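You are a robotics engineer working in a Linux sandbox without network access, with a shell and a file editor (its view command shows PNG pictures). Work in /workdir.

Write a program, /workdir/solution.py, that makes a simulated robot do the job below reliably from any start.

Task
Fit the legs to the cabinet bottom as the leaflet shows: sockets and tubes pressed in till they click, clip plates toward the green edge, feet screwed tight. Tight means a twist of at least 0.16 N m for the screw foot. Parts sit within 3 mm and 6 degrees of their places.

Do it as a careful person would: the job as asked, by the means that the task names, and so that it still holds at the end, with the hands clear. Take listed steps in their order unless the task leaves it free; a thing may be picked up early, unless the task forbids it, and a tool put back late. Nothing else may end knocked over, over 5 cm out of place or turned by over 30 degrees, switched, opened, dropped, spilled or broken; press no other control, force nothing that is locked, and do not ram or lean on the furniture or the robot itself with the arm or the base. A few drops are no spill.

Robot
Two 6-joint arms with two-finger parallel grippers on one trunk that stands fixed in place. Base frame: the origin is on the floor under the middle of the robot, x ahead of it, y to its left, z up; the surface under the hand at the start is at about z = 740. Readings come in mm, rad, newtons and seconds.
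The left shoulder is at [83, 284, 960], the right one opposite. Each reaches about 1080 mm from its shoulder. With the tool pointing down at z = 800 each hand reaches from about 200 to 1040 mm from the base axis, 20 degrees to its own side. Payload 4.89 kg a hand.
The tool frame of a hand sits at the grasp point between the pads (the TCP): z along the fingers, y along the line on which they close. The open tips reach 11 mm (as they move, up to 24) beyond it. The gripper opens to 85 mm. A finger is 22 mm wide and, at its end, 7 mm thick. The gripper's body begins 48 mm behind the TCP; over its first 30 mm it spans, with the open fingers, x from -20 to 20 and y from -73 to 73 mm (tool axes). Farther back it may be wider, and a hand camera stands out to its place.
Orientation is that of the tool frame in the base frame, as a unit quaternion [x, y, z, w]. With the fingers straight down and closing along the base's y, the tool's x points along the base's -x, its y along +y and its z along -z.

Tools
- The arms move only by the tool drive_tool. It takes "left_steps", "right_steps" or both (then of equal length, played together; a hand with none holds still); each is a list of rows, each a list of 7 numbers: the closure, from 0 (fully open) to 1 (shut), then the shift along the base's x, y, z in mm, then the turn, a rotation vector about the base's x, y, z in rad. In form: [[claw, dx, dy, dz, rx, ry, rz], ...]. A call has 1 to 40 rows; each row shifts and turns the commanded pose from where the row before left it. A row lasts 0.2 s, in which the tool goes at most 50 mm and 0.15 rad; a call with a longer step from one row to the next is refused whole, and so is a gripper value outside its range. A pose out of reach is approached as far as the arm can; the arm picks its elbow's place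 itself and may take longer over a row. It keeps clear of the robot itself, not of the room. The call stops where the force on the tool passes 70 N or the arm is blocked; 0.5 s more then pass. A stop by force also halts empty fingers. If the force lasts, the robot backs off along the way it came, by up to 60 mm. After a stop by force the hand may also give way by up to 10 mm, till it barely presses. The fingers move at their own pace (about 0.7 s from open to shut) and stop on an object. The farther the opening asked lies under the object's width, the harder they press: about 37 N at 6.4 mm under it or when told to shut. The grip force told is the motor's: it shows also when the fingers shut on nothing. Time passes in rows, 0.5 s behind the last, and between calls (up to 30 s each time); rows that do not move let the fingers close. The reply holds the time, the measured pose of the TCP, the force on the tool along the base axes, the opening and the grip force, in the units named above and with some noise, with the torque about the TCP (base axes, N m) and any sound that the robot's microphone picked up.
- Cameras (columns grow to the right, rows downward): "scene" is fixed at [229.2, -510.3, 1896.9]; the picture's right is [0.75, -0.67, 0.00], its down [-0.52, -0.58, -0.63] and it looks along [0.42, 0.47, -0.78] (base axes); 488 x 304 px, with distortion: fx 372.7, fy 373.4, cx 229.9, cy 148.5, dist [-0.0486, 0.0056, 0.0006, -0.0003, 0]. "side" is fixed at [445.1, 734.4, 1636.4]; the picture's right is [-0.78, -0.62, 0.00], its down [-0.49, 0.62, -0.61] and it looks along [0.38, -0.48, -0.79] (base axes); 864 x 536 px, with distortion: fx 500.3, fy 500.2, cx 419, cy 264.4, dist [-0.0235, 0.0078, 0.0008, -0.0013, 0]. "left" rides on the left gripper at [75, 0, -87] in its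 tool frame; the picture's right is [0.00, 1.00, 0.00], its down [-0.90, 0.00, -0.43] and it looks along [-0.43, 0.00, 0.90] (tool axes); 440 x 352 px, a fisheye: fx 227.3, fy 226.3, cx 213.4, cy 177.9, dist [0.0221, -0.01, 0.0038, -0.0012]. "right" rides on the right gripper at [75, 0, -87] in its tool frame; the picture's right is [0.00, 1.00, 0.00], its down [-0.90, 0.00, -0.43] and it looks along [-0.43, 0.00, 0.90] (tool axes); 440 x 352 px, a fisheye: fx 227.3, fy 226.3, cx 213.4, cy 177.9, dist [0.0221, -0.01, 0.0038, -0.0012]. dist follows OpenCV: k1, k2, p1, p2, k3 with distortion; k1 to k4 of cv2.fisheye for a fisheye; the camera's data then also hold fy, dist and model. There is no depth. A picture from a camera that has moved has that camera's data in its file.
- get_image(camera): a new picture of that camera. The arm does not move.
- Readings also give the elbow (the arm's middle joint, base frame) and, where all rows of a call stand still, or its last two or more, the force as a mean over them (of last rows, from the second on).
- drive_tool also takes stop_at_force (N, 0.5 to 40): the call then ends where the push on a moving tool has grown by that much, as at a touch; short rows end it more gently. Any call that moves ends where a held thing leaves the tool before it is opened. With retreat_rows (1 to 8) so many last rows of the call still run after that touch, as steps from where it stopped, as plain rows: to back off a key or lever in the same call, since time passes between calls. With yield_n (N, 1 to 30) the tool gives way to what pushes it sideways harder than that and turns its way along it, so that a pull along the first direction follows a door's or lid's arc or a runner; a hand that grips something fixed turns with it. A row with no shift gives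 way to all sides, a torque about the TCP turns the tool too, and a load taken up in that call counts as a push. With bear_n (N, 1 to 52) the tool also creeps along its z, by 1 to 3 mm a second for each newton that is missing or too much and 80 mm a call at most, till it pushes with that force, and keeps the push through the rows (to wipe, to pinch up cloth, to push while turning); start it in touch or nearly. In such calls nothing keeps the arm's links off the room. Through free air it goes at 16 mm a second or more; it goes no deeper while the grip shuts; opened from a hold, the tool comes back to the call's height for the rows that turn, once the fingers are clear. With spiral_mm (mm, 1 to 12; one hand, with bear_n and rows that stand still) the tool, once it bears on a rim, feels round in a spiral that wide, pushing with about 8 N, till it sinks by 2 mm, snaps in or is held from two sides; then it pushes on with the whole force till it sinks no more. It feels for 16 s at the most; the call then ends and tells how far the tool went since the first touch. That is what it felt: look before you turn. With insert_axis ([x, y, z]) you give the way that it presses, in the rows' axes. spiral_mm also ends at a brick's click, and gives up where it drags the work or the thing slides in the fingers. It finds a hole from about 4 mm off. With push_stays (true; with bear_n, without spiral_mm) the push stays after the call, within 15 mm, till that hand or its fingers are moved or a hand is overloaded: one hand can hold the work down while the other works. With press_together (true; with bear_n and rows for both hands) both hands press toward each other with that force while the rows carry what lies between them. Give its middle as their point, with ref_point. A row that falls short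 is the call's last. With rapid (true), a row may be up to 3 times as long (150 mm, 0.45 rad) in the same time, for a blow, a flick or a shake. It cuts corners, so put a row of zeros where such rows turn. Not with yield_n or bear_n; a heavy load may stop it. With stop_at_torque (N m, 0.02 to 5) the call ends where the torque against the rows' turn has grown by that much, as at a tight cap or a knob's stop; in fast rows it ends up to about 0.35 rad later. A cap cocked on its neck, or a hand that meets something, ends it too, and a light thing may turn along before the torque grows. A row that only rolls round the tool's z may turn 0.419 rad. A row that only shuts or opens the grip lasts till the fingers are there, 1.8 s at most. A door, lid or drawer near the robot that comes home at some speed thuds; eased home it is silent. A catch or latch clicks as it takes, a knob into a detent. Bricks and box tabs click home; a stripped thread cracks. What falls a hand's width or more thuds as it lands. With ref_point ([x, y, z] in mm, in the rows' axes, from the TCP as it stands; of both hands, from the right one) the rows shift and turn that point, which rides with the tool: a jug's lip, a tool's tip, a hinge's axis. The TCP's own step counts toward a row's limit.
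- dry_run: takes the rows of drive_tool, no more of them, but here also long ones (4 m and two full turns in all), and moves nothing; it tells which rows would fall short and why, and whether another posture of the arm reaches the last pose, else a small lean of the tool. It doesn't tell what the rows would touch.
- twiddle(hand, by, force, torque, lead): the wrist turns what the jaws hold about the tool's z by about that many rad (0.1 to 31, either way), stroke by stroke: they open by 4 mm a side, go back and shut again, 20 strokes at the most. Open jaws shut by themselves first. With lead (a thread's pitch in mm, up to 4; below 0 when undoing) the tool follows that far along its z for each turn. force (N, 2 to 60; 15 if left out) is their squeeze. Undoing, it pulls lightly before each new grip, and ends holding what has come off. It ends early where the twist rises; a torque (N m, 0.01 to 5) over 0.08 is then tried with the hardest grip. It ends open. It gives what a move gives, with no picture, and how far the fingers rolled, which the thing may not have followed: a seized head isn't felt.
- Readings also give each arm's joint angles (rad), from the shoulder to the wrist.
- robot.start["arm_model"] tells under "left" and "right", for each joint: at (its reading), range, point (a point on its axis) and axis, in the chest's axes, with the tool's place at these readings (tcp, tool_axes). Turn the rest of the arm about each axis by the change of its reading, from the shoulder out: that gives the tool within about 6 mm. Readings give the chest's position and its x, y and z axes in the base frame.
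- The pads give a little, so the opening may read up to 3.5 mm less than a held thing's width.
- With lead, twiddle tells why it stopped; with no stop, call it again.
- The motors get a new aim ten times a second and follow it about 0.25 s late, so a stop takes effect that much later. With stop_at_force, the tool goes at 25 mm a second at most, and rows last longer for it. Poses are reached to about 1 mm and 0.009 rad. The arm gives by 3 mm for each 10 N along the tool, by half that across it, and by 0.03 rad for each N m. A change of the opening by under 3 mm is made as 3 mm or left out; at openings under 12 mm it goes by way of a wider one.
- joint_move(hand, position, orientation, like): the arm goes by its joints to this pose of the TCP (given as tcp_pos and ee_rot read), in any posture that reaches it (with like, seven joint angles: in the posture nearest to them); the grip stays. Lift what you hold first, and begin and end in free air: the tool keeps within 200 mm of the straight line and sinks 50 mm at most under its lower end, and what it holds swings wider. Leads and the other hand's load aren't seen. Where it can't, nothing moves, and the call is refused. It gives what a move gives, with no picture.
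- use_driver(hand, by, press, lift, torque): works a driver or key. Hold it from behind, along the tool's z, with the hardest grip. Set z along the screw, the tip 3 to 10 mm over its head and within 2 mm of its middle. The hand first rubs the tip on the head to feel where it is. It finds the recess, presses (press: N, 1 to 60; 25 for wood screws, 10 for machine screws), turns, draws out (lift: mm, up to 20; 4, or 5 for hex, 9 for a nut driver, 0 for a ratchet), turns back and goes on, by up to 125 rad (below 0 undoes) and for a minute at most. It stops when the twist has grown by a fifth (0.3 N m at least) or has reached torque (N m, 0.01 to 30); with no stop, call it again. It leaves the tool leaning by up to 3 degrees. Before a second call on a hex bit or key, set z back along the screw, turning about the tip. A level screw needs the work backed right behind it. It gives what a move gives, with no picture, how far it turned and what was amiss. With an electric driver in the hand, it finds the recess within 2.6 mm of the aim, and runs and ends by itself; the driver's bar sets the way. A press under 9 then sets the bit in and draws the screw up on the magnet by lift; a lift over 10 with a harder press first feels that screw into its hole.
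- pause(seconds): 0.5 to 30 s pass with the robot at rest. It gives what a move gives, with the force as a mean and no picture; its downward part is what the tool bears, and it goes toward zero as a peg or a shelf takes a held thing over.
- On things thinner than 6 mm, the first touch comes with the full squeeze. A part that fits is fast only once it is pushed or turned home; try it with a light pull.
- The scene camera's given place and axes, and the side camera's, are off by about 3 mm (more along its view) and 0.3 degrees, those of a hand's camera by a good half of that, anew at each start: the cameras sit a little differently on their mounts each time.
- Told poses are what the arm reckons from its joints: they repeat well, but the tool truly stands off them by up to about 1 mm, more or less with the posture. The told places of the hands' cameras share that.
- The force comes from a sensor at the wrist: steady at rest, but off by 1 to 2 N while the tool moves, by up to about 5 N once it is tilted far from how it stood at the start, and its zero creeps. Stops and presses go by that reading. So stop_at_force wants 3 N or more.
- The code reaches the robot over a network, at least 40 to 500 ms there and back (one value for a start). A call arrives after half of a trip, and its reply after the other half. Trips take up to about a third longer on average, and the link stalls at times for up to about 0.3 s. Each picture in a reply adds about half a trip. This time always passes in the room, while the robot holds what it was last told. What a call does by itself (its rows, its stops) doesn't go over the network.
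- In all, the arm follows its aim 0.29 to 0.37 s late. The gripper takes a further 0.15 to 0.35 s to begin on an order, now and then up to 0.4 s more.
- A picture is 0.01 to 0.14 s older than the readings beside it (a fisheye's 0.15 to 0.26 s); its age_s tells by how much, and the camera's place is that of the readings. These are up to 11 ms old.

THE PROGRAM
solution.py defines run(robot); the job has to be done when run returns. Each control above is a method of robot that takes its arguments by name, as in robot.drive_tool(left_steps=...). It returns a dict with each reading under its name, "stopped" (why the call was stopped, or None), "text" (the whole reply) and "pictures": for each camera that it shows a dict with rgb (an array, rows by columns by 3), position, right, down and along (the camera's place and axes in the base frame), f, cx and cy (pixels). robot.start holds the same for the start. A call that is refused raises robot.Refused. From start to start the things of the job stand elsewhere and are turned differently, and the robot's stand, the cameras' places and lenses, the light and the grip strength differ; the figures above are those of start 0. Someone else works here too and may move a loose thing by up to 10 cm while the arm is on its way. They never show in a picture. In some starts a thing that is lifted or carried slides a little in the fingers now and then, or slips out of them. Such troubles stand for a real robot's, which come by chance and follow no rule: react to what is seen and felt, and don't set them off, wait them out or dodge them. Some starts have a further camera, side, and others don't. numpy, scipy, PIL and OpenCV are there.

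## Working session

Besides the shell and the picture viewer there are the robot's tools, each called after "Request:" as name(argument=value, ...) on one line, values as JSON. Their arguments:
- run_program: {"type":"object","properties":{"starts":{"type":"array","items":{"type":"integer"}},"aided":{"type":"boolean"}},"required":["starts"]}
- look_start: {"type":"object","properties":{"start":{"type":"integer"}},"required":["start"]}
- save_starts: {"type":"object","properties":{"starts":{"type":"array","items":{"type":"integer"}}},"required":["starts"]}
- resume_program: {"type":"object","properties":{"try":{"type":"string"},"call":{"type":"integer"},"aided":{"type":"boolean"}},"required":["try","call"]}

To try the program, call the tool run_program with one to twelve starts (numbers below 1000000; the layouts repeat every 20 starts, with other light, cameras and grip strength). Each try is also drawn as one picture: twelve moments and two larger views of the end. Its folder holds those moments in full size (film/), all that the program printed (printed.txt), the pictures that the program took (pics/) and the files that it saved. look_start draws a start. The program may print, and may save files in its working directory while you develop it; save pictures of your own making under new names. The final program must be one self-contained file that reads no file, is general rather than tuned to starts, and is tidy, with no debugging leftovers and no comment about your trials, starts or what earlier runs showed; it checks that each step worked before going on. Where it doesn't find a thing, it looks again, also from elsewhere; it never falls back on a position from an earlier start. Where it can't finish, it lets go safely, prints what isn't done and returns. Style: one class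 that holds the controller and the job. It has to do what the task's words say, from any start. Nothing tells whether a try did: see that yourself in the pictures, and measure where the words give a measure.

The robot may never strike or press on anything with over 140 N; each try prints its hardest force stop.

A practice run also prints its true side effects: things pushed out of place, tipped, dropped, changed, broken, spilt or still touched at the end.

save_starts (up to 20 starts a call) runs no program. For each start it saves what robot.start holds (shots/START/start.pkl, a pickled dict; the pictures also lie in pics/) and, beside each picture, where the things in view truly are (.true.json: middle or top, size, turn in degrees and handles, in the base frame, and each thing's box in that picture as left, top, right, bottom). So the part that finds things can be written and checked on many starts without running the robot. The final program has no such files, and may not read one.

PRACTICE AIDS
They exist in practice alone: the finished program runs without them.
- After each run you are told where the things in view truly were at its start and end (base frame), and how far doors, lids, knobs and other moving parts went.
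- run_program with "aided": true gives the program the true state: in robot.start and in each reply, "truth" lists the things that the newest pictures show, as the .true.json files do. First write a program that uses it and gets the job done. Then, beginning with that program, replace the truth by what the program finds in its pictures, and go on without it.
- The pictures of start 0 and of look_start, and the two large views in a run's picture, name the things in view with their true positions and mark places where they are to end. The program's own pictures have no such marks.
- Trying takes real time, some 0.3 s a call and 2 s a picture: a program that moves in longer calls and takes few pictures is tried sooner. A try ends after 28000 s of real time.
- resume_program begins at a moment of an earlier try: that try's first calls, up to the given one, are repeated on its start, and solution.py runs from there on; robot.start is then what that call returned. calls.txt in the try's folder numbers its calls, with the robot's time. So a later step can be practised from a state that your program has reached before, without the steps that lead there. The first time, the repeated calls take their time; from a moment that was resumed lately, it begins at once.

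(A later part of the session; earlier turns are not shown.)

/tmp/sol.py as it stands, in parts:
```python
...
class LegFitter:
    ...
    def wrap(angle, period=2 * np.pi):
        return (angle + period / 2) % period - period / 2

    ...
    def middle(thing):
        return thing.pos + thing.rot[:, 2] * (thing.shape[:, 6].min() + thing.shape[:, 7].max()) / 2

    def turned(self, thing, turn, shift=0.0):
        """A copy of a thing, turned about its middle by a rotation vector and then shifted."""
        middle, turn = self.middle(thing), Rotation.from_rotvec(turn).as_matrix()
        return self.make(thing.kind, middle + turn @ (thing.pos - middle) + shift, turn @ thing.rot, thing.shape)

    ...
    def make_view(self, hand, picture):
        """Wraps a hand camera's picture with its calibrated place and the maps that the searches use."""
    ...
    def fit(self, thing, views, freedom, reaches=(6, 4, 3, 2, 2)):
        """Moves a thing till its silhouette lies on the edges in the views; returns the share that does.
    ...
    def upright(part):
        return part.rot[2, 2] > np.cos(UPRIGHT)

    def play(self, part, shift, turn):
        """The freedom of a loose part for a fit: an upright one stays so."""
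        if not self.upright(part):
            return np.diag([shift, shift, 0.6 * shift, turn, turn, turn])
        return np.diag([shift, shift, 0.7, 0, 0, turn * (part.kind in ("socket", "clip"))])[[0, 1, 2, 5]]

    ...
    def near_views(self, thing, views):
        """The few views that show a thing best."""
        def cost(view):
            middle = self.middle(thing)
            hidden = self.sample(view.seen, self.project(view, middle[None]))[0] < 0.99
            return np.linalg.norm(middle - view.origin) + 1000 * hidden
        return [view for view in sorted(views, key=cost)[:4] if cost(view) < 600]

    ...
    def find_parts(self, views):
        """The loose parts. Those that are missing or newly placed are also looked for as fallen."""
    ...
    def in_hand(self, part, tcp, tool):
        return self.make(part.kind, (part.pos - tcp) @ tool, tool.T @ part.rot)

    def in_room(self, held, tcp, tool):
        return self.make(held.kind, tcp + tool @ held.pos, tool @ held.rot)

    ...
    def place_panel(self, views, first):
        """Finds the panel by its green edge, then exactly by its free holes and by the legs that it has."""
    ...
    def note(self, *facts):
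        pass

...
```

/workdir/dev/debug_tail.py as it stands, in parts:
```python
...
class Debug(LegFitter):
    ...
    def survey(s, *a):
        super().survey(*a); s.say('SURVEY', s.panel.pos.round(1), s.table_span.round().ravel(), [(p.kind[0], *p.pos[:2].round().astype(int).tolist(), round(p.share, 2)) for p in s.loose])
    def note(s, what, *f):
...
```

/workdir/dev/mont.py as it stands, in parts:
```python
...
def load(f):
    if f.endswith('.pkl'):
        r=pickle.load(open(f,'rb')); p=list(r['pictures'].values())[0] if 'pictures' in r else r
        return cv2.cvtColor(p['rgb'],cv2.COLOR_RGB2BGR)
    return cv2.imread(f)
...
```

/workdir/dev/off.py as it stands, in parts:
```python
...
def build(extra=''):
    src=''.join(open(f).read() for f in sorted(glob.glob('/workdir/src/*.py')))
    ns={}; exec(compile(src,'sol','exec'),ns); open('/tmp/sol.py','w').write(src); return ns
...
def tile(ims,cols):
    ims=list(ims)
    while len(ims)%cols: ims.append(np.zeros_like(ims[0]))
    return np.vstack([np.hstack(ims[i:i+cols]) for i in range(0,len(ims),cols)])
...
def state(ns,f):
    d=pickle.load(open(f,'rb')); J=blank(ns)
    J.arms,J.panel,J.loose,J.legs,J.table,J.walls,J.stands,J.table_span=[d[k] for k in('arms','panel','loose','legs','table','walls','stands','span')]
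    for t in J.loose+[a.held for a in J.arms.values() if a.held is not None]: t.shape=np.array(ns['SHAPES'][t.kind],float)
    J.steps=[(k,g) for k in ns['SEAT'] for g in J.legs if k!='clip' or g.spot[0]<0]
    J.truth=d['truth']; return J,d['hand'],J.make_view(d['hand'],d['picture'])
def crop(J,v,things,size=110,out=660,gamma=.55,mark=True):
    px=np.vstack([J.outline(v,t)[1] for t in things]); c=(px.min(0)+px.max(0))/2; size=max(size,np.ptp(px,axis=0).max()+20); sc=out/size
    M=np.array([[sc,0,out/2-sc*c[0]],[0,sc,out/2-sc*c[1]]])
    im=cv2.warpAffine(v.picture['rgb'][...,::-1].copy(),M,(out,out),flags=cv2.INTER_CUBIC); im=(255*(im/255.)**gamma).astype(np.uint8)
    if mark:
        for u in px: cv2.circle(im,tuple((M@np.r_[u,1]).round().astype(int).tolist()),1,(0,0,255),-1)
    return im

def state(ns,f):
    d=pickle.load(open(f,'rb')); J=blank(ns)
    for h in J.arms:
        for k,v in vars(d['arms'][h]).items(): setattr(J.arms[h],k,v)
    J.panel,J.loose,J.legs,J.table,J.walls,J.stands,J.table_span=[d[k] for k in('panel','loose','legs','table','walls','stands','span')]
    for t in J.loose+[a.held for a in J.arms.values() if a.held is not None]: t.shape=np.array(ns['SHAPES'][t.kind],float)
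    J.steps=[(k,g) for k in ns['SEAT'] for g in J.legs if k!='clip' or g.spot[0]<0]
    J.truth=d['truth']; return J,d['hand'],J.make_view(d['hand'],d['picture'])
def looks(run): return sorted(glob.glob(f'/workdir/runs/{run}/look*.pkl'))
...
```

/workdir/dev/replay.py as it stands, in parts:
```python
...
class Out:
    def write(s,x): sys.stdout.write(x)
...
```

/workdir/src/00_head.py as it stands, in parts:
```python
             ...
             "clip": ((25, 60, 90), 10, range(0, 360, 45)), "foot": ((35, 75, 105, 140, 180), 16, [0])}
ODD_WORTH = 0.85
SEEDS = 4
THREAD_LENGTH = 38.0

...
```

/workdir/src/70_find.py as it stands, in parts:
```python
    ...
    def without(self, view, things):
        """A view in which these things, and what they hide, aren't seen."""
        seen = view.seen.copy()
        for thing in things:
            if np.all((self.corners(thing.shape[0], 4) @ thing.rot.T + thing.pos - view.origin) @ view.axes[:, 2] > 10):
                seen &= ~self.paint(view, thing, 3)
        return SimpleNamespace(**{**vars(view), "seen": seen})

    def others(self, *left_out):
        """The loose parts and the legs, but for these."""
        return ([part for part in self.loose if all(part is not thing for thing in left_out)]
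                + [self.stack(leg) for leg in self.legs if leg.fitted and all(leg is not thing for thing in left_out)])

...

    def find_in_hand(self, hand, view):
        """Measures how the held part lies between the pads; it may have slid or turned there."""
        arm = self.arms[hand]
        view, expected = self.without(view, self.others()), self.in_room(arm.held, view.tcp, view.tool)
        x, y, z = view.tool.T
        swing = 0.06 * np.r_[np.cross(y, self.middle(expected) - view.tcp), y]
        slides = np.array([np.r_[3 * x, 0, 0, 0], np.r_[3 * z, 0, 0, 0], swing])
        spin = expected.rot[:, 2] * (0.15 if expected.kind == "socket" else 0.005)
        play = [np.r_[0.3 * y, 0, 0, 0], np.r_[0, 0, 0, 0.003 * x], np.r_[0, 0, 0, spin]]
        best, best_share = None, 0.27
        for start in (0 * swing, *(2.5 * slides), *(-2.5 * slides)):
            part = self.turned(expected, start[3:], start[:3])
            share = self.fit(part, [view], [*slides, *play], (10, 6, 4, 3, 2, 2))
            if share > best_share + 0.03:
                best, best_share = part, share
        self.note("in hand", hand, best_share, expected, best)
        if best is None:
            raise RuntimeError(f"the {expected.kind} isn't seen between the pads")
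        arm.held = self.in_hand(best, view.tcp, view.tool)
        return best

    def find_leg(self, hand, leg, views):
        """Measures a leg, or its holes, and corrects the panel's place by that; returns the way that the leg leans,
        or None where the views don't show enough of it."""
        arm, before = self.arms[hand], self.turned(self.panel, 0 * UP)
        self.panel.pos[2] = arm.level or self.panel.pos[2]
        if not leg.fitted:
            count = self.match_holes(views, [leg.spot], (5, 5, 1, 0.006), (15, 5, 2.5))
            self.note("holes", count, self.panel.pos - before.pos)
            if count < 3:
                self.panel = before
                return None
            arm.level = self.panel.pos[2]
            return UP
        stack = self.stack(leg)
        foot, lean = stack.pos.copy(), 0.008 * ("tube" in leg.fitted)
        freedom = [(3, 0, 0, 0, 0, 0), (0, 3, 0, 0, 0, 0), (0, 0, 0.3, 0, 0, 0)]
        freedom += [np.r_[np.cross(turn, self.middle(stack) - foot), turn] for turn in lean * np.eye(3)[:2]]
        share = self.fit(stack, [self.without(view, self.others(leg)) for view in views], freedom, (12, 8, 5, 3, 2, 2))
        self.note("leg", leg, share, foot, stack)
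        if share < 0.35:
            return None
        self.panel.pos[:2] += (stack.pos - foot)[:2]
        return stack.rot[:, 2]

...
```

```bash
cd /workdir; python3 - <<'EOF'
import re
p='src/70_find.py'; s=open(p).read()
a=s.index('    def find_in_hand'); b=s.index('    def find_leg')
s=s[:a]+'''    def find_in_hand(self, hand, view):
        """Measures how the held part lies between the pads. It may have slid along its axis or turned about that; a
        swing is believed only where the picture leaves no doubt. A tube's picture can't tell it from a shift."""
        arm = self.arms[hand]
        view, expected = self.without(view, self.others()), self.in_room(arm.held, view.tcp, view.tool)
        x, y, _ = view.tool.T
        axis, tube = expected.rot[:, 2], expected.kind == "tube"
        slide, swing = np.r_[3 * axis, 0, 0, 0], np.r_[np.cross(y, self.middle(expected) - view.tcp), y]
        freedom = [slide, (0.004 if tube else 0.05) * swing, np.r_[np.cross(y, axis) * (0.2 if tube else 3), 0, 0, 0],
                   np.r_[0.3 * y, 0, 0, 0], np.r_[0, 0, 0, 0.003 * x],
                   np.r_[0, 0, 0, axis * (0.15 if expected.kind == "socket" else 0.005)]]
        best, best_score = None, 0.25
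        for sunk, swung in product((0, 7, 14, -7), (0, 0.07, -0.07, 0.14, -0.14, 0.25, -0.25)):
            part = self.turned(expected, swung * y, swung * swing[:3] - sunk * axis)
            share = self.fit(part, [view], freedom, (10, 6, 4, 3, 2, 2))
            score = share - DOUBT * np.linalg.norm(np.cross(part.rot[:, 2], axis))
            if score > best_score + 0.02:
                best, best_score = part, score
        self.note("in hand", hand, best_score, expected, best)
        if best is None:
            raise RuntimeError(f"the {expected.kind} isn't seen between the pads")
        arm.held = self.in_hand(best, view.tcp, view.tool)
        return best

'''+s[b:]
open(p,'w').write(s)
p='src/00_head.py'; s=open(p).read()
s=s.replace('ODD_WORTH = 0.85\n','ODD_WORTH = 0.85\nDOUBT = 1.0\n')
open(p,'w').write(s)
EOF
cat > /tmp/f2.py <<'EOF'
import sys; sys.path.insert(0,'/workdir/dev')
from off import *
import re,os
ns=build(); kind=sys.argv[1]; pert=int(sys.argv[2]); rng=np.random.default_rng(1)
cases=[]
for f in sorted(glob.glob('/workdir/runs/015_*/calls.log')+glob.glob('/workdir/runs/02[2-9]_*/calls.log')):
    L=[l for l in open(f) if re.match(r'\d+ HAND '+kind,l)]
    for l in L[:5]: cases.append(os.path.dirname(f)+'/look%04d.pkl'%int(l.split()[0]))
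E=[]; t=time.time()
for f in cases:
    J,h,v=state(ns,f); a=J.arms[h]; out={}
    for _ in range(2): J.make_view(h,v.picture)
    J.note=lambda *a: out.update(s=a[2])
    exp=J.in_room(a.held,v.tcp,v.tool); y=v.tool[:,1]
    if pert:
        sw=rng.uniform(-.22,.22)*(pert==2); e2=J.turned(exp,sw*y,sw*np.cross(y,J.middle(exp)-v.tcp)+[0,0,rng.uniform(0,14)])
        if kind=='socket': e2=J.turned(e2,[0,0,rng.uniform(-.26,.26)])
        a.held=J.in_hand(e2,v.tcp,v.tool)
    try: b=J.find_in_hand(h,v)
    except RuntimeError: print(f[14:],'NONE'); continue
    m=J.middle(b)+(b.rot@[-6.7,0,0] if kind=='clip' else 0)
    q=min([q for q in J.truth if kind in q['name']],key=lambda q:np.linalg.norm(m-q['centre']))
    tilt=np.degrees(np.arccos(min(1,b.rot[2,2]))); e=m-q['centre']; E.append([*e,abs(tilt-q['tilt']),out['s']])
    yaw=J.wrap(np.degrees(np.arctan2(b.rot[1,0],b.rot[0,0]))-90-q['yaw'],{'socket':90,'clip':360}.get(kind,1e-3))
    if np.abs(e).max()>3.3 or abs(tilt-q['tilt'])>2.6 or abs(yaw)>3: print(f[14:],e.round(1),round(tilt,1),q['tilt'],'yaw',round(yaw,1),round(out['s'],2),'pert',round(np.degrees(sw),1) if pert else '')
E=np.array(E); print(kind,pert,len(cases),'mean',E.mean(0).round(2),'sd',E.std(0).round(2),'min score',E[:,4].min().round(2),'t/case',round((time.time()-t)/len(cases),2))
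EOF
export OMP_NUM_THREADS=1; (for p in 0 1 2; do python3 /tmp/f2.py tube $p; done > /tmp/o1 2>&1 &  for k in clip socket foot; do python3 /tmp/f2.py $k 1; done > /tmp/o2 2>&1; wait); cat /tmp/o1 /tmp/o2
```

```text
015_start26/look0397.pkl [4.7 1.2 0.5] 0.3 11 yaw 0.0 0.66 pert 
022_start26/look0221.pkl [  2.8   1.1 -11.2] 0.4 17 yaw -0.0 0.52 pert 
tube 0 52 mean [ 0.2  -0.08  1.06  0.79  0.81] sd [1.13 0.75 1.85 2.64 0.11] min score 0.45 t/case 0.19
015_start26/look0397.pkl [4.7 1.2 0.7] 0.3 11 yaw -0.0 0.65 pert 0.0
022_start26/look0221.pkl [ 2.8  1.1 -0.1] 0.4 17 yaw 0.0 0.6 pert 0.0
tube 1 52 mean [ 0.18 -0.08  1.3   0.79  0.81] sd [1.14 0.75 0.72 2.64 0.1 ] min score 0.45 t/case 0.18
015_start21/look0183.pkl [ 0.8 -0.4 21.1] 0.7 1 yaw 0.0 0.48 pert -9.0
015_start23/look0155.pkl [ 0.6  0.2 15. ] 1.1 0 yaw 0.0 0.54 pert -9.2
015_start24/look0130.pkl [-2.5 -0.9  3.5] 2.3 0 yaw 0.0 0.47 pert 11.6
015_start24/look0175.pkl [ 0.3 -0.3 22.5] 0.3 0 yaw -0.0 0.55 pert -8.6
015_start26/look0343.pkl [4.4 0.5 0.5] 3.6 1 yaw -0.0 0.46 pert -11.6
015_start26/look0364.pkl [4.7 1.9 1.4] 5.1 1 yaw -0.0 0.46 pert -1.0
015_start26/look0397.pkl [1.7 0.2 1.6] 3.7 11 yaw 0.0 0.68 pert 3.6
015_start27/look0185.pkl [5.2 1.1 1.2] 0.8 0 yaw 0.0 0.41 pert -8.9
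015_start31/look0150.pkl [ 0.8 -0.4 15.1] 0.5 0 yaw -0.0 0.5 pert -8.8
015_start31/look0171.pkl [-1.2 -0.7 12.9] 1.9 0 yaw -0.0 0.6 pert 10.0
015_start32/look0164.pkl [-1.4 -0.4 19.7] 0.3 0 yaw 0.0 0.54 pert 8.2
022_start26/look0141.pkl [-0.4 -1.5 -1.2] 4.5 0 yaw -0.0 0.31 pert -9.9
022_start26/look0191.pkl [2.5 0.8 1.4] 3.0 0 yaw 0.0 0.69 pert -3.0
022_start26/look0221.pkl [-0.8 -0.2  1.5] 5.4 17 yaw 0.0 0.52 pert 9.3
tube 2 52 mean [ 0.04 -0.11  3.29  1.29  0.64] sd [1.86 0.84 5.42 1.93 0.12] min score 0.31 t/case 0.19
015_start22/look0272.pkl [-1.5  1.9  5. ] 4.8 0 yaw 0.4 0.31 pert 0.0
015_start27/look0229.pkl NONE
015_start27/look0279.pkl NONE
015_start27/look0329.pkl NONE
015_start27/look0379.pkl NONE
015_start28/look0237.pkl [-0.4 -0.   2.5] 3.4 0 yaw 1.3 0.31 pert 0.0
015_start31/look0261.pkl NONE
015_start32/look0272.pkl [0.5 0.8 4.4] 0.4 0 yaw 0.1 0.41 pert -0.0
clip 1 29 mean [ 0.3  -0.1   1.83  0.79  0.73] sd [0.93 0.8  1.04 1.05 0.17] min score 0.31 t/case 0.48
socket 1 58 mean [ 1.15 -0.09  0.88  0.45  0.86] sd [0.77 0.73 0.67 0.27 0.09] min score 0.59 t/case 0.33
015_start23/look0539.pkl [-5.2 -1.6 10.4] 0.9 3 yaw -0.0 0.39 pert -0.0
foot 1 43 mean [ 0.43 -0.18  0.5   1.74  0.8 ] sd [1.03 0.82 1.75 0.41 0.07] min score 0.39 t/case 0.2
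```

```bash
cd /workdir; cat > /tmp/f1.py <<'EOF'
import sys; sys.path.insert(0,'/workdir/dev')
from off import *
ns=build()
ims=[]
for f in ('015_start27/look0229','015_start31/look0261','015_start22/look0272','015_start28/look0237','015_start32/look0272','022_start26/look0474'):
    J,h,v=state(ns,f'/workdir/runs/{f}.pkl')
    exp=J.in_room(J.arms[h].held,v.tcp,v.tool)
    J.outline0=J.outline; J.outline=J.clip_edges
    ims+=[crop(J,v,[exp],out=380,gamma=.7,mark=False),crop(J,v,[exp],out=380,gamma=.7)]
    print(f,h,np.degrees(J.arms[h].pose[3:]).round())
cv2.imwrite('/tmp/a.png',tile(ims,4))
EOF
python3 /tmp/f1.py
```

```text
015_start27/look0229 right [-73.   5.]
015_start31/look0261 right [-71.  10.]
015_start22/look0272 right [-73.  15.]
015_start28/look0237 right [-73.  15.]
015_start32/look0272 right [17.  0.]
022_start26/look0474 left [-0. 15.]
```

View /tmp/a.png

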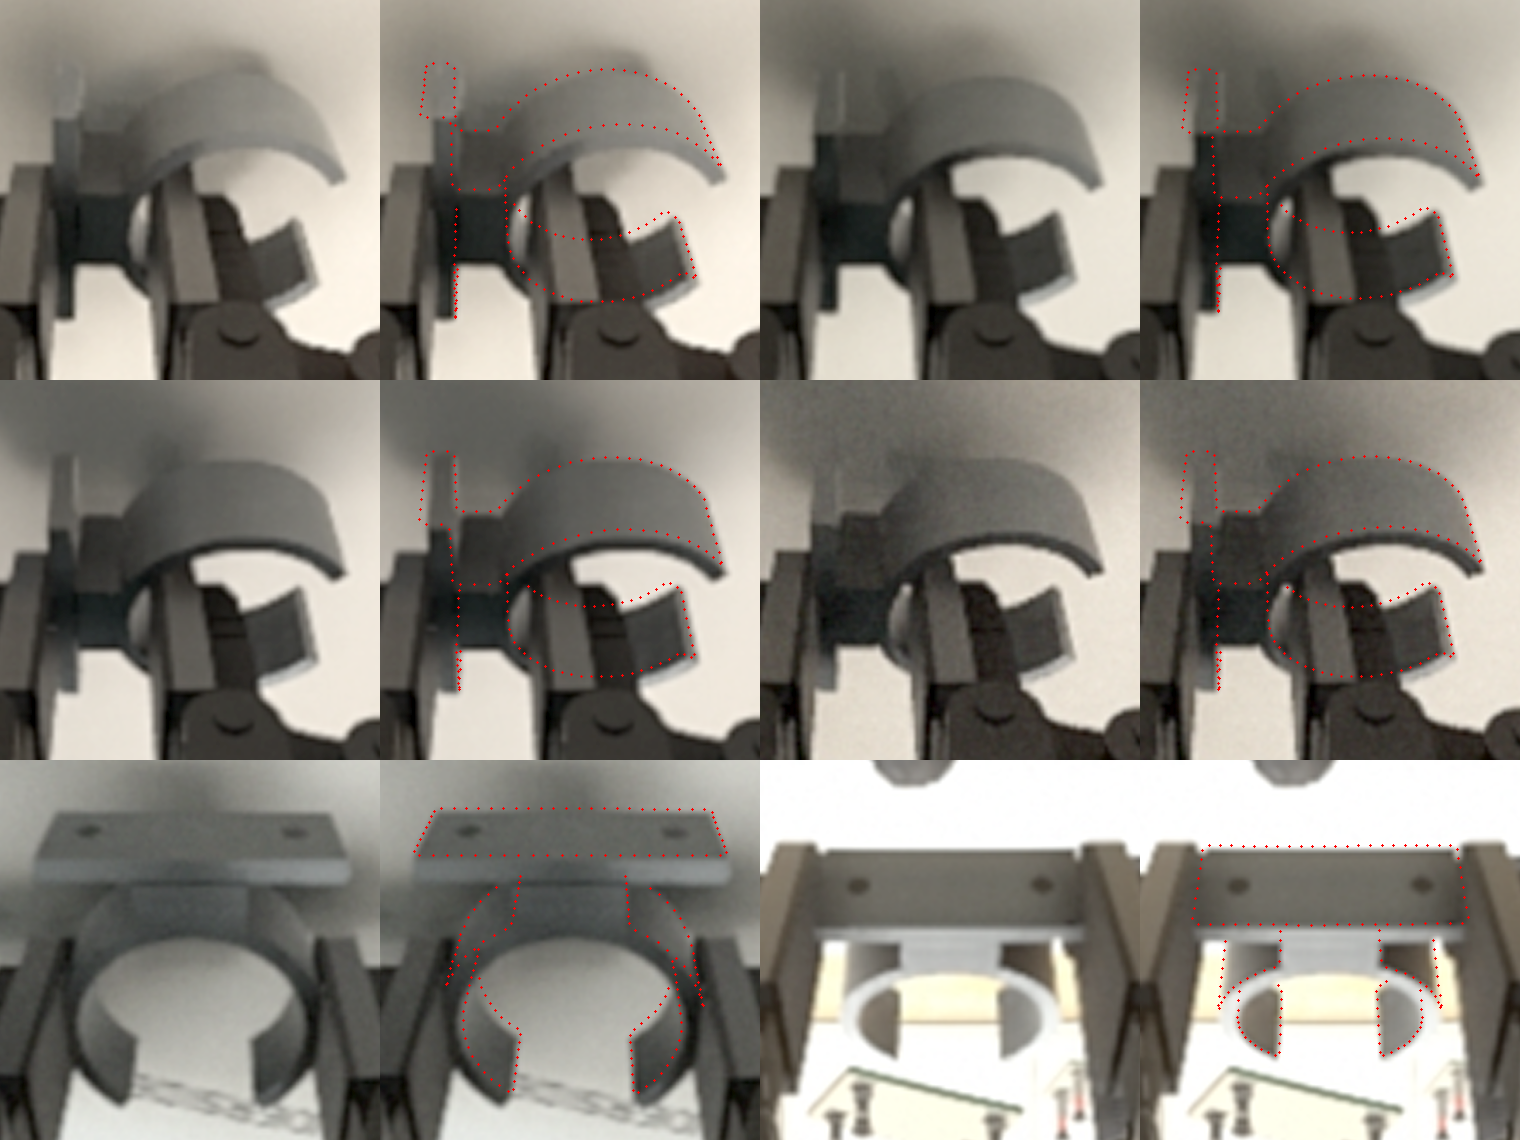

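```bash
cd /workdir; sed -i 's/round(p.share, 2))/round(float(p.share), 2), *([] if s.upright(p) else ["FALLEN"]))/' dev/debug_tail.py; grep -E '^[0-9]+ SURVEY' runs/022_start26/calls.log | sed 's/np.float64//g; s/.*\] \[(/(/' | cut -c1-330; grep -E '^[0-9]+ [A-Z]' runs/022_start26/calls.log | tail -n +71 | grep -v STROKE| cut -c1-170; echo;  grep -E '^[0-9]+ [A-Z]' runs/022_start21/calls.log | sed -n '/^18[0-9] /,$p' | grep -v STROKE | sed 's/np.float64//g' | cut -c1-190; cat src/40_parts.py
```

```text
('f', 655, -134, (0.86)), ('f', 643, -228, (0.83)), ('s', 750, -275, (0.78)), ('s', 839, 621, (0.74)), ('t', 1030, -124, (0.74)), ('s', 740, -141, (0.71)), ('t', 950, -201, (0.71)), ('t', 967, 497, (0.69)), ('t', 916, 631, (0.68)), ('s', 770, 508, (0.63)), ('f', 685, 493, (0.62)), ('f', 687, 618, (0.6)), ('c', 874, 485, (0.47)),
('f', 655, -134, (0.86)), ('f', 643, -227, (0.84)), ('t', 1030, -124, (0.73)), ('t', 950, -201, (0.71)), ('f', 685, 493, (0.62)), ('f', 687, 618, (0.6)), ('c', 874, 485, (0.46)), ('c', 1232, -48, (0.35))]
('f', 643, -228, (0.82)), ('f', 687, 618, (0.66)), ('f', 685, 493, (0.66)), ('c', 874, 485, (0.46)), ('c', 1232, -142, (0.31))]
('f', 643, -228, (0.81)), ('f', 687, 618, (0.58)), ('f', 685, 493, (0.54)), ('c', 874, 485, (0.51)), ('c', 827, -121, (0.33))]
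('f', 644, -227, (0.78)), ('f', 655, -135, (0.77)), ('f', 687, 618, (0.63)), ('f', 685, 494, (0.61)), ('c', 874, 486, (0.46)), ('c', 828, -120, (0.34))]
('f', 643, -227, (0.77)), ('f', 654, -134, (0.75)), ('f', 687, 617, (0.73)), ('f', 685, 493, (0.68)), ('c', 875, 485, (0.55)), ('c', 827, -120, (0.37))]
('f', 654, -134, (0.83)), ('f', 643, -228, (0.81)), ('f', 685, 493, (0.68)), ('f', 687, 618, (0.66)), ('c', 874, 485, (0.51)), ('c', 1224, -81, (0.31))]
('f', 643, -228, (0.84)), ('f', 687, 618, (0.62)), ('f', 685, 494, (0.54)), ('c', 874, 485, (0.53)), ('c', 827, -121, (0.35))]
('f', 655, -135, (0.8)), ('f', 643, -227, (0.79)), ('f', 687, 618, (0.64)), ('f', 686, 494, (0.62)), ('c', 874, 486, (0.45)), ('c', 828, -120, (0.35))]
('f', 643, -227, (0.81)), ('f', 654, -134, (0.77)), ('f', 687, 617, (0.75)), ('f', 685, 493, (0.7)), ('c', 875, 485, (0.57)), ('c', 827, -120, (0.35))]
486 LEG front left share 0.78 moved [-0.1 -0.5 -0.1] at [714.1 362.7 758.3] lean [-0.   0.3]
486 CHECK clip share 0.34 [ 0.  -0.1  0. ] yaw 0.1
491 PICK foot left w 56 [0. 0.] share 0.73 moved [-0.3  0.3 -0.5] err [ 0.  -1.4  0.3] yaw 0.0 tilt 0.0/0
497 HAND foot share 0.81 moved [ 0.8 -0.1 -1. ] [-0.   1.2  0. ] err [ 1.  -1.3 -0.4] yaw -0.0 tilt 1.1/0 | prior err [-0.2 -1.2  0.6] yaw -0.0 tilt 0.2/0
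497 LEG rear left share 0.88 moved [-0.4  0.4 -0. ] at [877.7 362.5 758.4] lean [-0.1 -0.1]
502 SET foot rear left rim False click False off [ 0.2  0.5 -0.8]
508 CHECK foot share 0.73 [0.7 0.4 9.1] yaw 0.2
545 PICK foot left w 56 [0. 0.] share 0.77 moved [-0.9  1.7 -0.5] err [-0.5 -1.1  0.3] yaw -0.0 tilt 0.0/0
551 HAND foot share 0.77 moved [ 0.8 -0.  -1.2] [-0.   1.5 -0. ] err [ 1.5 -0.9 -1. ] yaw -0.0 tilt 2.0/1 | prior err [ 0.1 -0.9  0.3] yaw 0.0 tilt 0.6/1
551 LEG front left share 0.79 moved [ 0.3 -0.4 -0. ] at [714.7 363.  758.4] lean [-0.2 -0.1]
556 SET foot front left rim False click False off [ 0.1  0.4 -1.2]
562 CHECK foot share 0.73 [-0.1  0.6  9.5] yaw -0.2
601 PICK foot right w 56 [10. 10.] share 0.83 moved [-0.2 -0.2 -0.5] err [-0.8 -0.2  0.8] yaw -0.0 tilt 0.0/0
607 HAND foot share 0.89 moved [ 0.5 -0.1 -0.3] [-0.4  2.1  0. ] err [0.4 0.6 1. ] yaw 0.0 tilt 2.3/0 | prior err [-0.9  0.5  1.4] yaw 0.0 tilt 0.2/0
607 LEG rear right share 0.87 moved [-0.4  0.9 -0. ] at [876.9 -16.1 758.7] lean [-0.4  0.3]
612 SET foot rear right rim False click False off [-0.4 -0.1  0.3]
618 CHECK foot share 0.68 [0.2 0.7 9.7] yaw -0.6
697 LEG front left share 0.76 moved [ 0.9 -3.1  0. ] at [715.3 362.1 758.4] lean [0.4 0.1]
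697 CHECK clip share 0.29 [ 0.1  0.2 -0.1] yaw -2.4

182 SET tube rear right rim False click True off [-0.7  0.5  0.5]
190 PICK tube right w 33.5 [-50.  20.] share 0.85 moved [-0.4  0.1  0.5] err [ 0.1 -0.6 -0.1] yaw -0.0 tilt 0.0/0
195 SETBACK the tube slipped out of the right hand
200 CHECK tube share 0.30 NONE
200 SETBACK no tube is seen on the front right leg
226 SURVEY [795.1 170.7 759.5] [ 568. -420. 1268.  775.] [('f', 633, 481, (0.95)), ('f', 629, 613, (0.91)), ('t', 930, -226, (0.85)), ('f', 641, -121, (0.81)), ('f', 655, -235, (0.8)), ('c',
231 PICK tube right w 33.5 [111. -15.] share 0.75 moved [-0.3  0.7  0.2] err [ 0.6 -0.2 -1.5] yaw -0.0 tilt 0.5/0
237 HAND tube share 0.80 moved [ 0.2  0.1 -2.2] [ 0.1 -0.3 -0. ] err [-0.1 -0.2  3. ] yaw -0.0 tilt 0.5/0 | prior err [ 0.1 -0.1  5.2] yaw 0.0 tilt 0.2/0
237 LEG front right share 0.95 moved [ 1.2 -0.1 -0. ] at [716.3 -19.8 759.5] lean [0. 0.]
243 SET tube front right rim False click True off [-0.6 -0.2  0.9]
252 PICK clip left w 44 [-25.  15.] share 0.78 moved [-0.   0.1 -0.1] err [-0.3  0.1  1.1] yaw -0.1 tilt 0.0/0
258 HAND clip share 0.81 moved [-0.1  0.1  0.1] [-0.  -0.4 -0. ] err [-0.1  0.1  0.8] yaw 0.1 tilt 0.5/0 | prior err [0.  0.  0.7] yaw 0.1 tilt 0.3/0
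258 LEG front left share 0.87 moved [-0.   0.5  0. ] at [714.3 360.7 758.7] lean [-0.2 -0.2]
262 HOOK [-0.05  0.05 -2.11] [-0.63  0.04  0.  ]
264 SET clip front left rim False click False off [-0.1  0.   4. ]
270 LEG front left share 0.84 moved [-0.8 -0.4 -0. ] at [713.6 360.3 758.7] lean [-0.1 -0.1]
270 CHECK clip share 0.38 [0.1 0.1 0.5] yaw 0.4
276 PICK clip right w 40 [13.  0.] share 0.51 moved [0.9 0.3 0.2] err [1.7 0.3 0.1] yaw 0.2 tilt 0.0/0
282 PUT right [-30.    0.2] [ 0.    0.   -0.39  0.    0.  ] err [   6.2 -264.   -30.1] yaw -6.6 tilt 0.3/0
289 PICK clip right w 44 [-6. 15.] share 0.80 moved [-0.1  0.4  0.3] err [ 1.  -0.5  0.9] yaw -0.2 tilt 0.0/0
295 HAND clip share 0.83 moved [ 0.8 -0.   1. ] [ 0.  -0.7 -0. ] err [1.7 0.3 1.3] yaw 0.2 tilt 0.7/0 | prior err [1.  0.4 0.3] yaw 0.2 tilt 0.1/0
295 LEG front right share 0.88 moved [ 0.9 -0.6  0. ] at [716.4 -20.3 759.6] lean [0.1 0.3]
299 HOOK [ 1.78 -0.12 -3.15] [-0.59 -0.03 -0.  ]
301 SET clip front right rim False click False off [ 1.8 -0.1  4. ]
307 LEG front right share 0.79 moved [-0.1  0.7 -0. ] at [716.3 -19.6 759.5] lean [-0.   0.2]
307 CHECK clip share 0.37 [ 0.  -0.3  0. ] yaw 1.0
313 PICK foot left w 56 [0. 0.] share 0.75 moved [-0.5 -0.5 -0.2] err [-0.9  0.2  0. ] yaw 0.0 tilt 0.0/0
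319 HAND foot share 0.80 moved [-0.   0.1 -0.4] [-0.   1.3 -0. ] err [-0.  -0.2 -0.5] yaw -0.0 tilt 1.4/0 | prior err [-0.4 -0.3 -0.1] yaw 0.0 tilt 0.1/0
319 LEG rear left share 0.88 moved [-0.6 -0.2 -0. ] at [877.8 361.  758.7] lean [-0.4 -0.3]
326 SET foot rear left rim False click False off [-0.9  0.5 -0.8]
332 CHECK foot share 0.76 [-1.1  0.4 10.1] yaw -0.4
369 PICK foot left w 56 [0. 0.] share 0.78 moved [-1.1  0.3 -0.3] err [-0.6 -0.   0.1] yaw -0.0 tilt 0.0/0
375 HAND foot share 0.81 moved [ 0.2  0.1 -0.6] [-0.   1.1  0. ] err [-0.4  0.3 -0.7] yaw -0.0 tilt 1.2/0 | prior err [-1.   0.2 -0.1] yaw -0.0 tilt 0.1/0
375 LEG front left share 0.88 moved [ 0.5 -0.2 -0. ] at [713.1 360.4 758.7] lean [-0.3 -0.3]
380 SET foot front left rim False click False off [-0.3  0.2 -1. ]
386 CHECK foot share 0.71 [-0.4  0.3  9.9] yaw -0.1
424 PICK foot right w 56 [ 0. 10.] share 0.86 moved [0.2 0.2 0.1] err [ 0.1 -0.1  0.4] yaw -0.0 tilt 0.0/0
430 HAND foot share 0.83 moved [-0.1 -0.   0.8] [-0.4  2.3 -0. ] err [0.3 0.4 1.5] yaw -0.0 tilt 2.3/0 | prior err [-0.3  0.3  0.7] yaw 0.0 tilt 0.4/0
430 LEG rear right share 0.89 moved [ 1.1 -0.3  0. ] at [879.8 -18.8 759.5] lean [0.1 0.5]
435 SET foot rear right rim False click False off [0.1 0.1 0.8]
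441 CHECK foot share 0.71 [1.2 1.1 9.9] yaw 0.0
517 PICK foot right w 56 [-20.   5.] share 0.79 moved [0.4 0.5 0.2] err [ 0.7 -0.3  0.3] yaw 0.0 tilt 0.0/0
523 HAND foot share 0.84 moved [-0.2 -0.1  0.5] [-0.6  1.7  0. ] err [0.9 0.5 0.9] yaw -0.0 tilt 2.1/0 | prior err [0.5 0.4 0.4] yaw 0.0 tilt 0.4/0
523 LEG front right share 0.86 moved [ 0.3 -1.4 -0. ] at [717.3 -20.  759.5] lean [-0.2  0.6]
528 SET foot front right rim False click False off [-0.   0.  -0.2]
534 CHECK foot share 0.74 [-0.1  0.5  9.9] yaw 0.8
570 LEG front left share 0.78 moved [-1.7 -0.5  0. ] at [713.5 360.  758.7] lean [ 0.1 -0. ]
570 CHECK clip share 0.31 [0.  0.2 0.1] yaw 0.5
574 LEG front right share 0.76 moved [ 1.4 -0.2  0. ] at [716.8 -20.1 759.6] lean [0.2 0.3]
574 CHECK clip share 0.31 [ 0.1 -0.2  0.3] yaw 3.4
    # ------------------------------------------------------------------ the table and what is on it

    def floor_under(self, points):
        """Height of the panel or the table under these points."""
        on_panel = np.all(np.abs((points - self.panel.pos) @ self.panel.rot)[..., :2] < PANEL_HALF, axis=-1)
        return np.where(on_panel, self.panel.pos[2], self.table)

    def on_table(self, points, margin=10):
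        low, high = self.table_span + [[margin], [-margin]]
        return np.all((points[..., :2] > low) & (points[..., :2] < high), -1)

    def grid(self, centre, half, cell):
        x, y = np.meshgrid(*(np.arange(-h, h, cell) + c for c, h in zip(centre, half)), indexing="ij")
        points = np.stack([x, y, 0 * x], -1)
        points[..., 2] = self.floor_under(points)
        return points

    def stack_views(self, views, points, images):
        """What each view's image holds at these points; NaN where the view doesn't show them."""
        layers = []
        for view, image in zip(views, images):
            pixels = self.project(view, points)
            layers.append(np.where(self.sample(view.seen, pixels) > 0.99, self.sample(image, pixels), np.nan))
        return np.array(layers)

    def map_room(self, views):
        """Finds the table's extent and the leaflet; the arms keep out of the unknown room beside the table."""
        points = self.grid(self.panel.pos[:2], (600, 900), 5.0)
        wood = (self.stack_views(views, points, [view.wood for view in views]) > 0.9).any(0)
        flat = cv2.medianBlur((wood | (self.distance(self.panel, points) < 10)).astype(np.uint8), 5)
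        labels = cv2.connectedComponents(flat)[1]
        top = labels == labels[labels.shape[0] // 2, labels.shape[1] // 2]
        self.table_span = np.array([np.percentile([row[mask, axis][end] for row, mask in zip(rows, masks) if mask.any()], 50 - 25 * side)
                                    for end, side in ((0, 1), (-1, -1))
                                    for axis, rows, masks in ((0, points.swapaxes(0, 1), top.T), (1, points, top))]).reshape(2, 2)
        (near, right), (far, left) = self.table_span
        self.walls = [self.make("wall", [(near + far) / 2, y, self.table], np.eye(3),
                                [(0, 0, 0, (far - near) / 2 + 150, 200, 0, -300, 1000)])
                      for y in (right - WALL_ROOM - 200, left + WALL_ROOM + 200)]
        covered = self.on_table(points) & ~top & (self.distance(self.panel, points) > 10)
        bulk = cv2.morphologyEx(covered.astype(np.uint8), cv2.MORPH_OPEN, np.ones((7, 7)))
        count, labels, stats, _ = cv2.connectedComponentsWithStats(bulk)
        self.stands = []
        self.dbg = covered, wood
        for label in range(1, count):
            if stats[label, cv2.CC_STAT_AREA] * 25 < 30000:
                continue
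            blob = labels == label
            front = np.array([column[mask][0] for column, mask in zip(points.swapaxes(0, 1), blob.T) if mask.any()])
            core = front[len(front) // 5:-len(front) // 5]
            rot = self.about_z(-np.arctan(np.polyfit(core[:, 1], core[:, 0], 1)[0]))
            local = (points[blob] - core.mean(0)) @ rot
            sides = np.percentile(local[local[:, 0] < 60, 1], [0, 100])
            lean = Rotation.from_rotvec([0, LEAFLET_LEAN, 0]).as_matrix()
            self.stands.append(self.make("leaflet", core.mean(0), rot @ lean,
                                         [(100, sides.mean(), 0, 106, np.ptp(sides) / 2 + 8, 0, -20, LEAFLET_HEIGHT)]))

    def resting(self, kind, heading, tilt, spin):
        """A part turned by these angles in degrees, with its middle over the origin and resting on that level."""
        part = self.make(kind, [0, 0, 0], Rotation.from_euler("ZYZ", [heading, tilt, spin], degrees=True).as_matrix())
        part.pos -= np.r_[self.middle(part)[:2], self.hull(part)[:, 2].min() * (tilt > 0)]
        return part

    @staticmethod
    def upright(part):
        return part.rot[2, 2] > np.cos(UPRIGHT)

    def play(self, part, shift, turn):
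        """The freedom of a loose part for a fit: an upright one stays so."""
        if not self.upright(part):
            return np.diag([shift, shift, 0.6 * shift, turn, turn, turn])
        return np.diag([shift, shift, 0.7, 0, 0, turn * (part.kind in ("socket", "clip"))])[[0, 1, 2, 5]]

    def propose(self, views):
        """Parts that may be on the table, the likeliest first, by how well the space that looks solid matches them."""
        points = self.grid(self.panel.pos[:2], (450, 650), 2.5)
        slices = {}
        for z in (13, 30, 70, 110):
            lowest = np.sort(self.stack_views(views, points + z * UP, [view.solid for view in views]), 0)
            slices[z] = np.nan_to_num((lowest[0] + lowest[1]) / 2)
        grey = [view.solid * np.clip(view.light / 0.25 - 1.5, 0, 1) for view in views]
        grey = self.stack_views(views, points + 17 * UP, grey)
        trust = np.array([view.wood[view.seen].mean() ** 2 for view in views])[:, None, None]
        grey = np.nansum(trust * grey, 0) / np.maximum((trust * np.isfinite(grey)).sum(0), 1e-6)
        offsets = np.arange(-30, 31) * 2.5
        patch = np.stack([*np.meshgrid(offsets, offsets, indexing="ij"), np.zeros((61, 61))], -1)
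        free = self.on_table(points)
        for thing in self.stands + self.stacks():
            free &= self.distance(thing, points + 10 * UP) > 8
        found = []
        for kind, headings, tilt, spin in LIKELY_POSES:
            poses, scores = [self.resting(kind, heading, tilt, spin) for heading in headings], []
            for pose in poses:
                levels = []
                for z, image in ({17: grey} if kind == "clip" else slices).items():
                    gap = self.distance(pose, patch + z * UP)
                    core, band = gap < 0, (gap > 4) & (gap < 10)
                    if core.any():
                        kernel = np.float32(core / core.sum() - 0.7 * band / band.sum())
                        levels.append(cv2.filter2D(np.float32(image), -1, kernel))
                scores.append(np.mean(levels, 0))
            best, which = np.max(scores, 0) * free, np.argmax(scores, 0)
            peaks = (best == cv2.dilate(best, np.ones((13, 13)))) & (best > (0.1 if kind == "clip" else 0.35))
            for i, j in sorted(np.argwhere(peaks), key=lambda at: -best[at[0], at[1]])[:20]:
                for turn in (0, 30, 60) if kind == "socket" else (0,):
                    found.append((best[i, j], self.turned(poses[which[i, j]], turn * DEG * UP, points[i, j])))
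        return [part for _, part in sorted(found, key=lambda entry: -entry[0])]

    def near_views(self, thing, views):
        """The few views that show a thing best."""
        def cost(view):
            middle = self.middle(thing)
            hidden = self.sample(view.seen, self.project(view, middle[None]))[0] < 0.99
            return np.linalg.norm(middle - view.origin) + 1000 * hidden
        return [view for view in sorted(views, key=cost)[:4] if cost(view) < 600]

    def judge(self, part, views):
        """Fits a loose part to the views and notes how well it does; a fallen one has to do better."""
        views = self.near_views(part, views)
        share = self.fit(part, views, self.play(part, 5, 0.22), (7, 4, 3, 2, 2)) if len(views) > 1 else 0.0
        part.share = share * (1 if self.upright(part) else ODD_WORTH) * self.on_table(self.middle(part), 22)

    def tumble(self, seed, views):
        """The best fit of a part near a seed, tried in all the ways in which it may have come to lie."""
        tilts, count, spins = ODD_POSES[seed.kind]
        spot = np.r_[self.middle(seed)[:2], self.floor_under(self.middle(seed))]
        parts = [self.turned(self.resting(seed.kind, heading, tilt, spin), 0 * UP, spot) for tilt in tilts
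                 for heading in np.linspace(0, 360, max(round(count * np.sin(tilt * DEG)), 1), False) for spin in spins]
        for keep in (8, 1):
            for part in parts:
                self.judge(part, views)
            parts = sorted(parts, key=lambda part: -part.share)[:keep]
        return parts[0]

    def apart(self, part, others):
        return all(np.linalg.norm(self.middle(part) - self.middle(other)) > 30
                   and min(self.distance(other, self.middle(part)), self.distance(part, self.middle(other))) > 5
                   for other in others)

    def missing(self, kind, found):
        """How many parts of a kind are neither fitted nor among these."""
        return (sum(step == kind and kind not in leg.fitted for step, leg in self.steps)
                - sum(part.kind == kind for part in found))

    def sift(self, candidates, strictness):
        """The best of these parts that don't overlap, and no more of them than there are."""
        found = []
        for part in sorted(candidates, key=lambda part: -part.share):
            if (part.share > strictness * LEAST_SHARE[part.kind] and self.missing(part.kind, found) > 0
                    and self.apart(part, found + self.stacks())):
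                found.append(part)
        return found

    def thread_up(self, tube, views):
        """Whether a fallen tube has its thread, a darker band, at the end that is taken for its top."""
        evidence = 0.0
        for view in self.near_views(tube, views):
            eye = (view.origin - tube.pos) @ tube.rot
            angles = np.arctan2(eye[1], eye[0]) + np.linspace(-0.7, 0.7, 9)
            ring = tube.shape[0, 5] * np.stack([np.cos(angles), np.sin(angles), 0 * angles], 1)
            for side in (1, -1):
                heights = tube.shape[0, 7] / 2 + side * (tube.shape[0, 7] / 2 - THREAD_LENGTH + np.r_[-8:-2, 3:9])
                pixels = self.project(view, (ring + heights[:, None, None] * UP) @ tube.rot.T + tube.pos)
                smooth, threaded = np.split(self.sample(view.light, pixels), 2)
                if self.sample(view.seen, pixels).min() > 0.99:
                    evidence += side * np.abs(smooth.mean(0) - threaded.mean(0)).mean()
        return evidence > 0

    def find_parts(self, views):
        """The loose parts. Those that are missing or newly placed are also looked for as fallen."""
        candidates = self.propose(views)
        for part in candidates:
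            self.judge(part, views)
        found = self.sift(candidates, 1.1)
        for kind in SEAT:
            seeds = []
            for part in candidates:
                if part.kind == kind and self.missing(kind, found) > 0 and self.apart(part, found + seeds):
                    seeds.append(part)
            seeds = seeds[:SEEDS] + [part for part in found if part.kind == kind and self.surveyed and all(
                np.linalg.norm(part.pos - old.pos) > 6 for old in self.loose)]
            candidates += [self.tumble(seed, views) for seed in seeds]
        self.cand = candidates
        found = self.sift(candidates, 0.85)
        for part in found:
            if part.kind == "tube" and abs(part.rot[2, 2]) < 0.9:
                wrong_way = not self.thread_up(part, views)
            else:
                wrong_way = part.kind in ("tube", "clip") and part.rot[2, 2] < 0
            if wrong_way:
                vars(part).update(vars(self.flipped(part)))
        return found
```

```bash
cd /workdir; cat > /tmp/f3.py <<'EOF'
import sys; sys.path.insert(0,'/workdir/dev')
from off import *
ns=build()
F=[f for f in looks('022_start26') if 155<int(f[-8:-4])<=180]
J,_,_=state(ns,F[-1]); V=[]
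for f in F:
    d=pickle.load(open(f,'rb')); J.arms[d['hand']].opening=d['arms'][d['hand']].opening; V.append(J.make_view(d['hand'],d['picture']))
J.surveyed=True; J.place_panel(V,False); P=J.find_parts(V)
C=sorted([c for c in J.cand if c.kind=='clip'],key=lambda c:-c.share)
print([(J.middle(c).round().tolist(),round(c.share,2),round(c.rot[2,2],2)) for c in C[:10]])
ims=[]
for c in [C[1],min(C,key=lambda c:np.linalg.norm(c.pos[:2]-[827,-121])+100*(not J.upright(c))-c.share)]:
    nv=J.near_views(c,V); print([round(np.linalg.norm(v.origin-c.pos)) for v in nv],[round(J.fit(J.turned(c,[0,0,0]),[v],J.play(c,.1,.01),(2,)),2) for v in nv])
    nv=(nv+nv)[:4]
    ims+=[crop(J,v,[c],size=60,out=300,gamma=1.2,mark=m) for m in (False,True) for v in nv]
cv2.imwrite('/tmp/a.png',tile(ims,4))
EOF
python3 /tmp/f3.py
```

```text
[([874.0, 485.0, 750.0], np.float64(0.46), np.float64(1.0)), ([1238.0, -49.0, 775.0], np.float64(0.36), np.float64(0.79)), ([828.0, -120.0, 751.0], np.float64(0.32), np.float64(1.0)), ([1238.0, -139.0, 776.0], np.float64(0.3), np.float64(0.76)), ([1229.0, -92.0, 782.0], np.float64(0.29), np.float64(-0.79)), ([701.0, 10.0, 796.0], np.float64(0.2), np.float64(-0.18)), ([638.0, -221.0, 773.0], np.float64(0.18), np.float64(0.25)), ([659.0, 194.0, 789.0], np.float64(0.16), np.float64(-0.0)), ([860.0, 501.0, 773.0], np.float64(0.15), np.float64(-0.07)), ([665.0, 298.0, 788.0], np.float64(0.13), np.float64(0.0))]
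[514, 539, 552] [0.6, 0.22, 0.23]
[330, 342, 362, 376] [0.33, 0.38, 0.3, 0.34]
```

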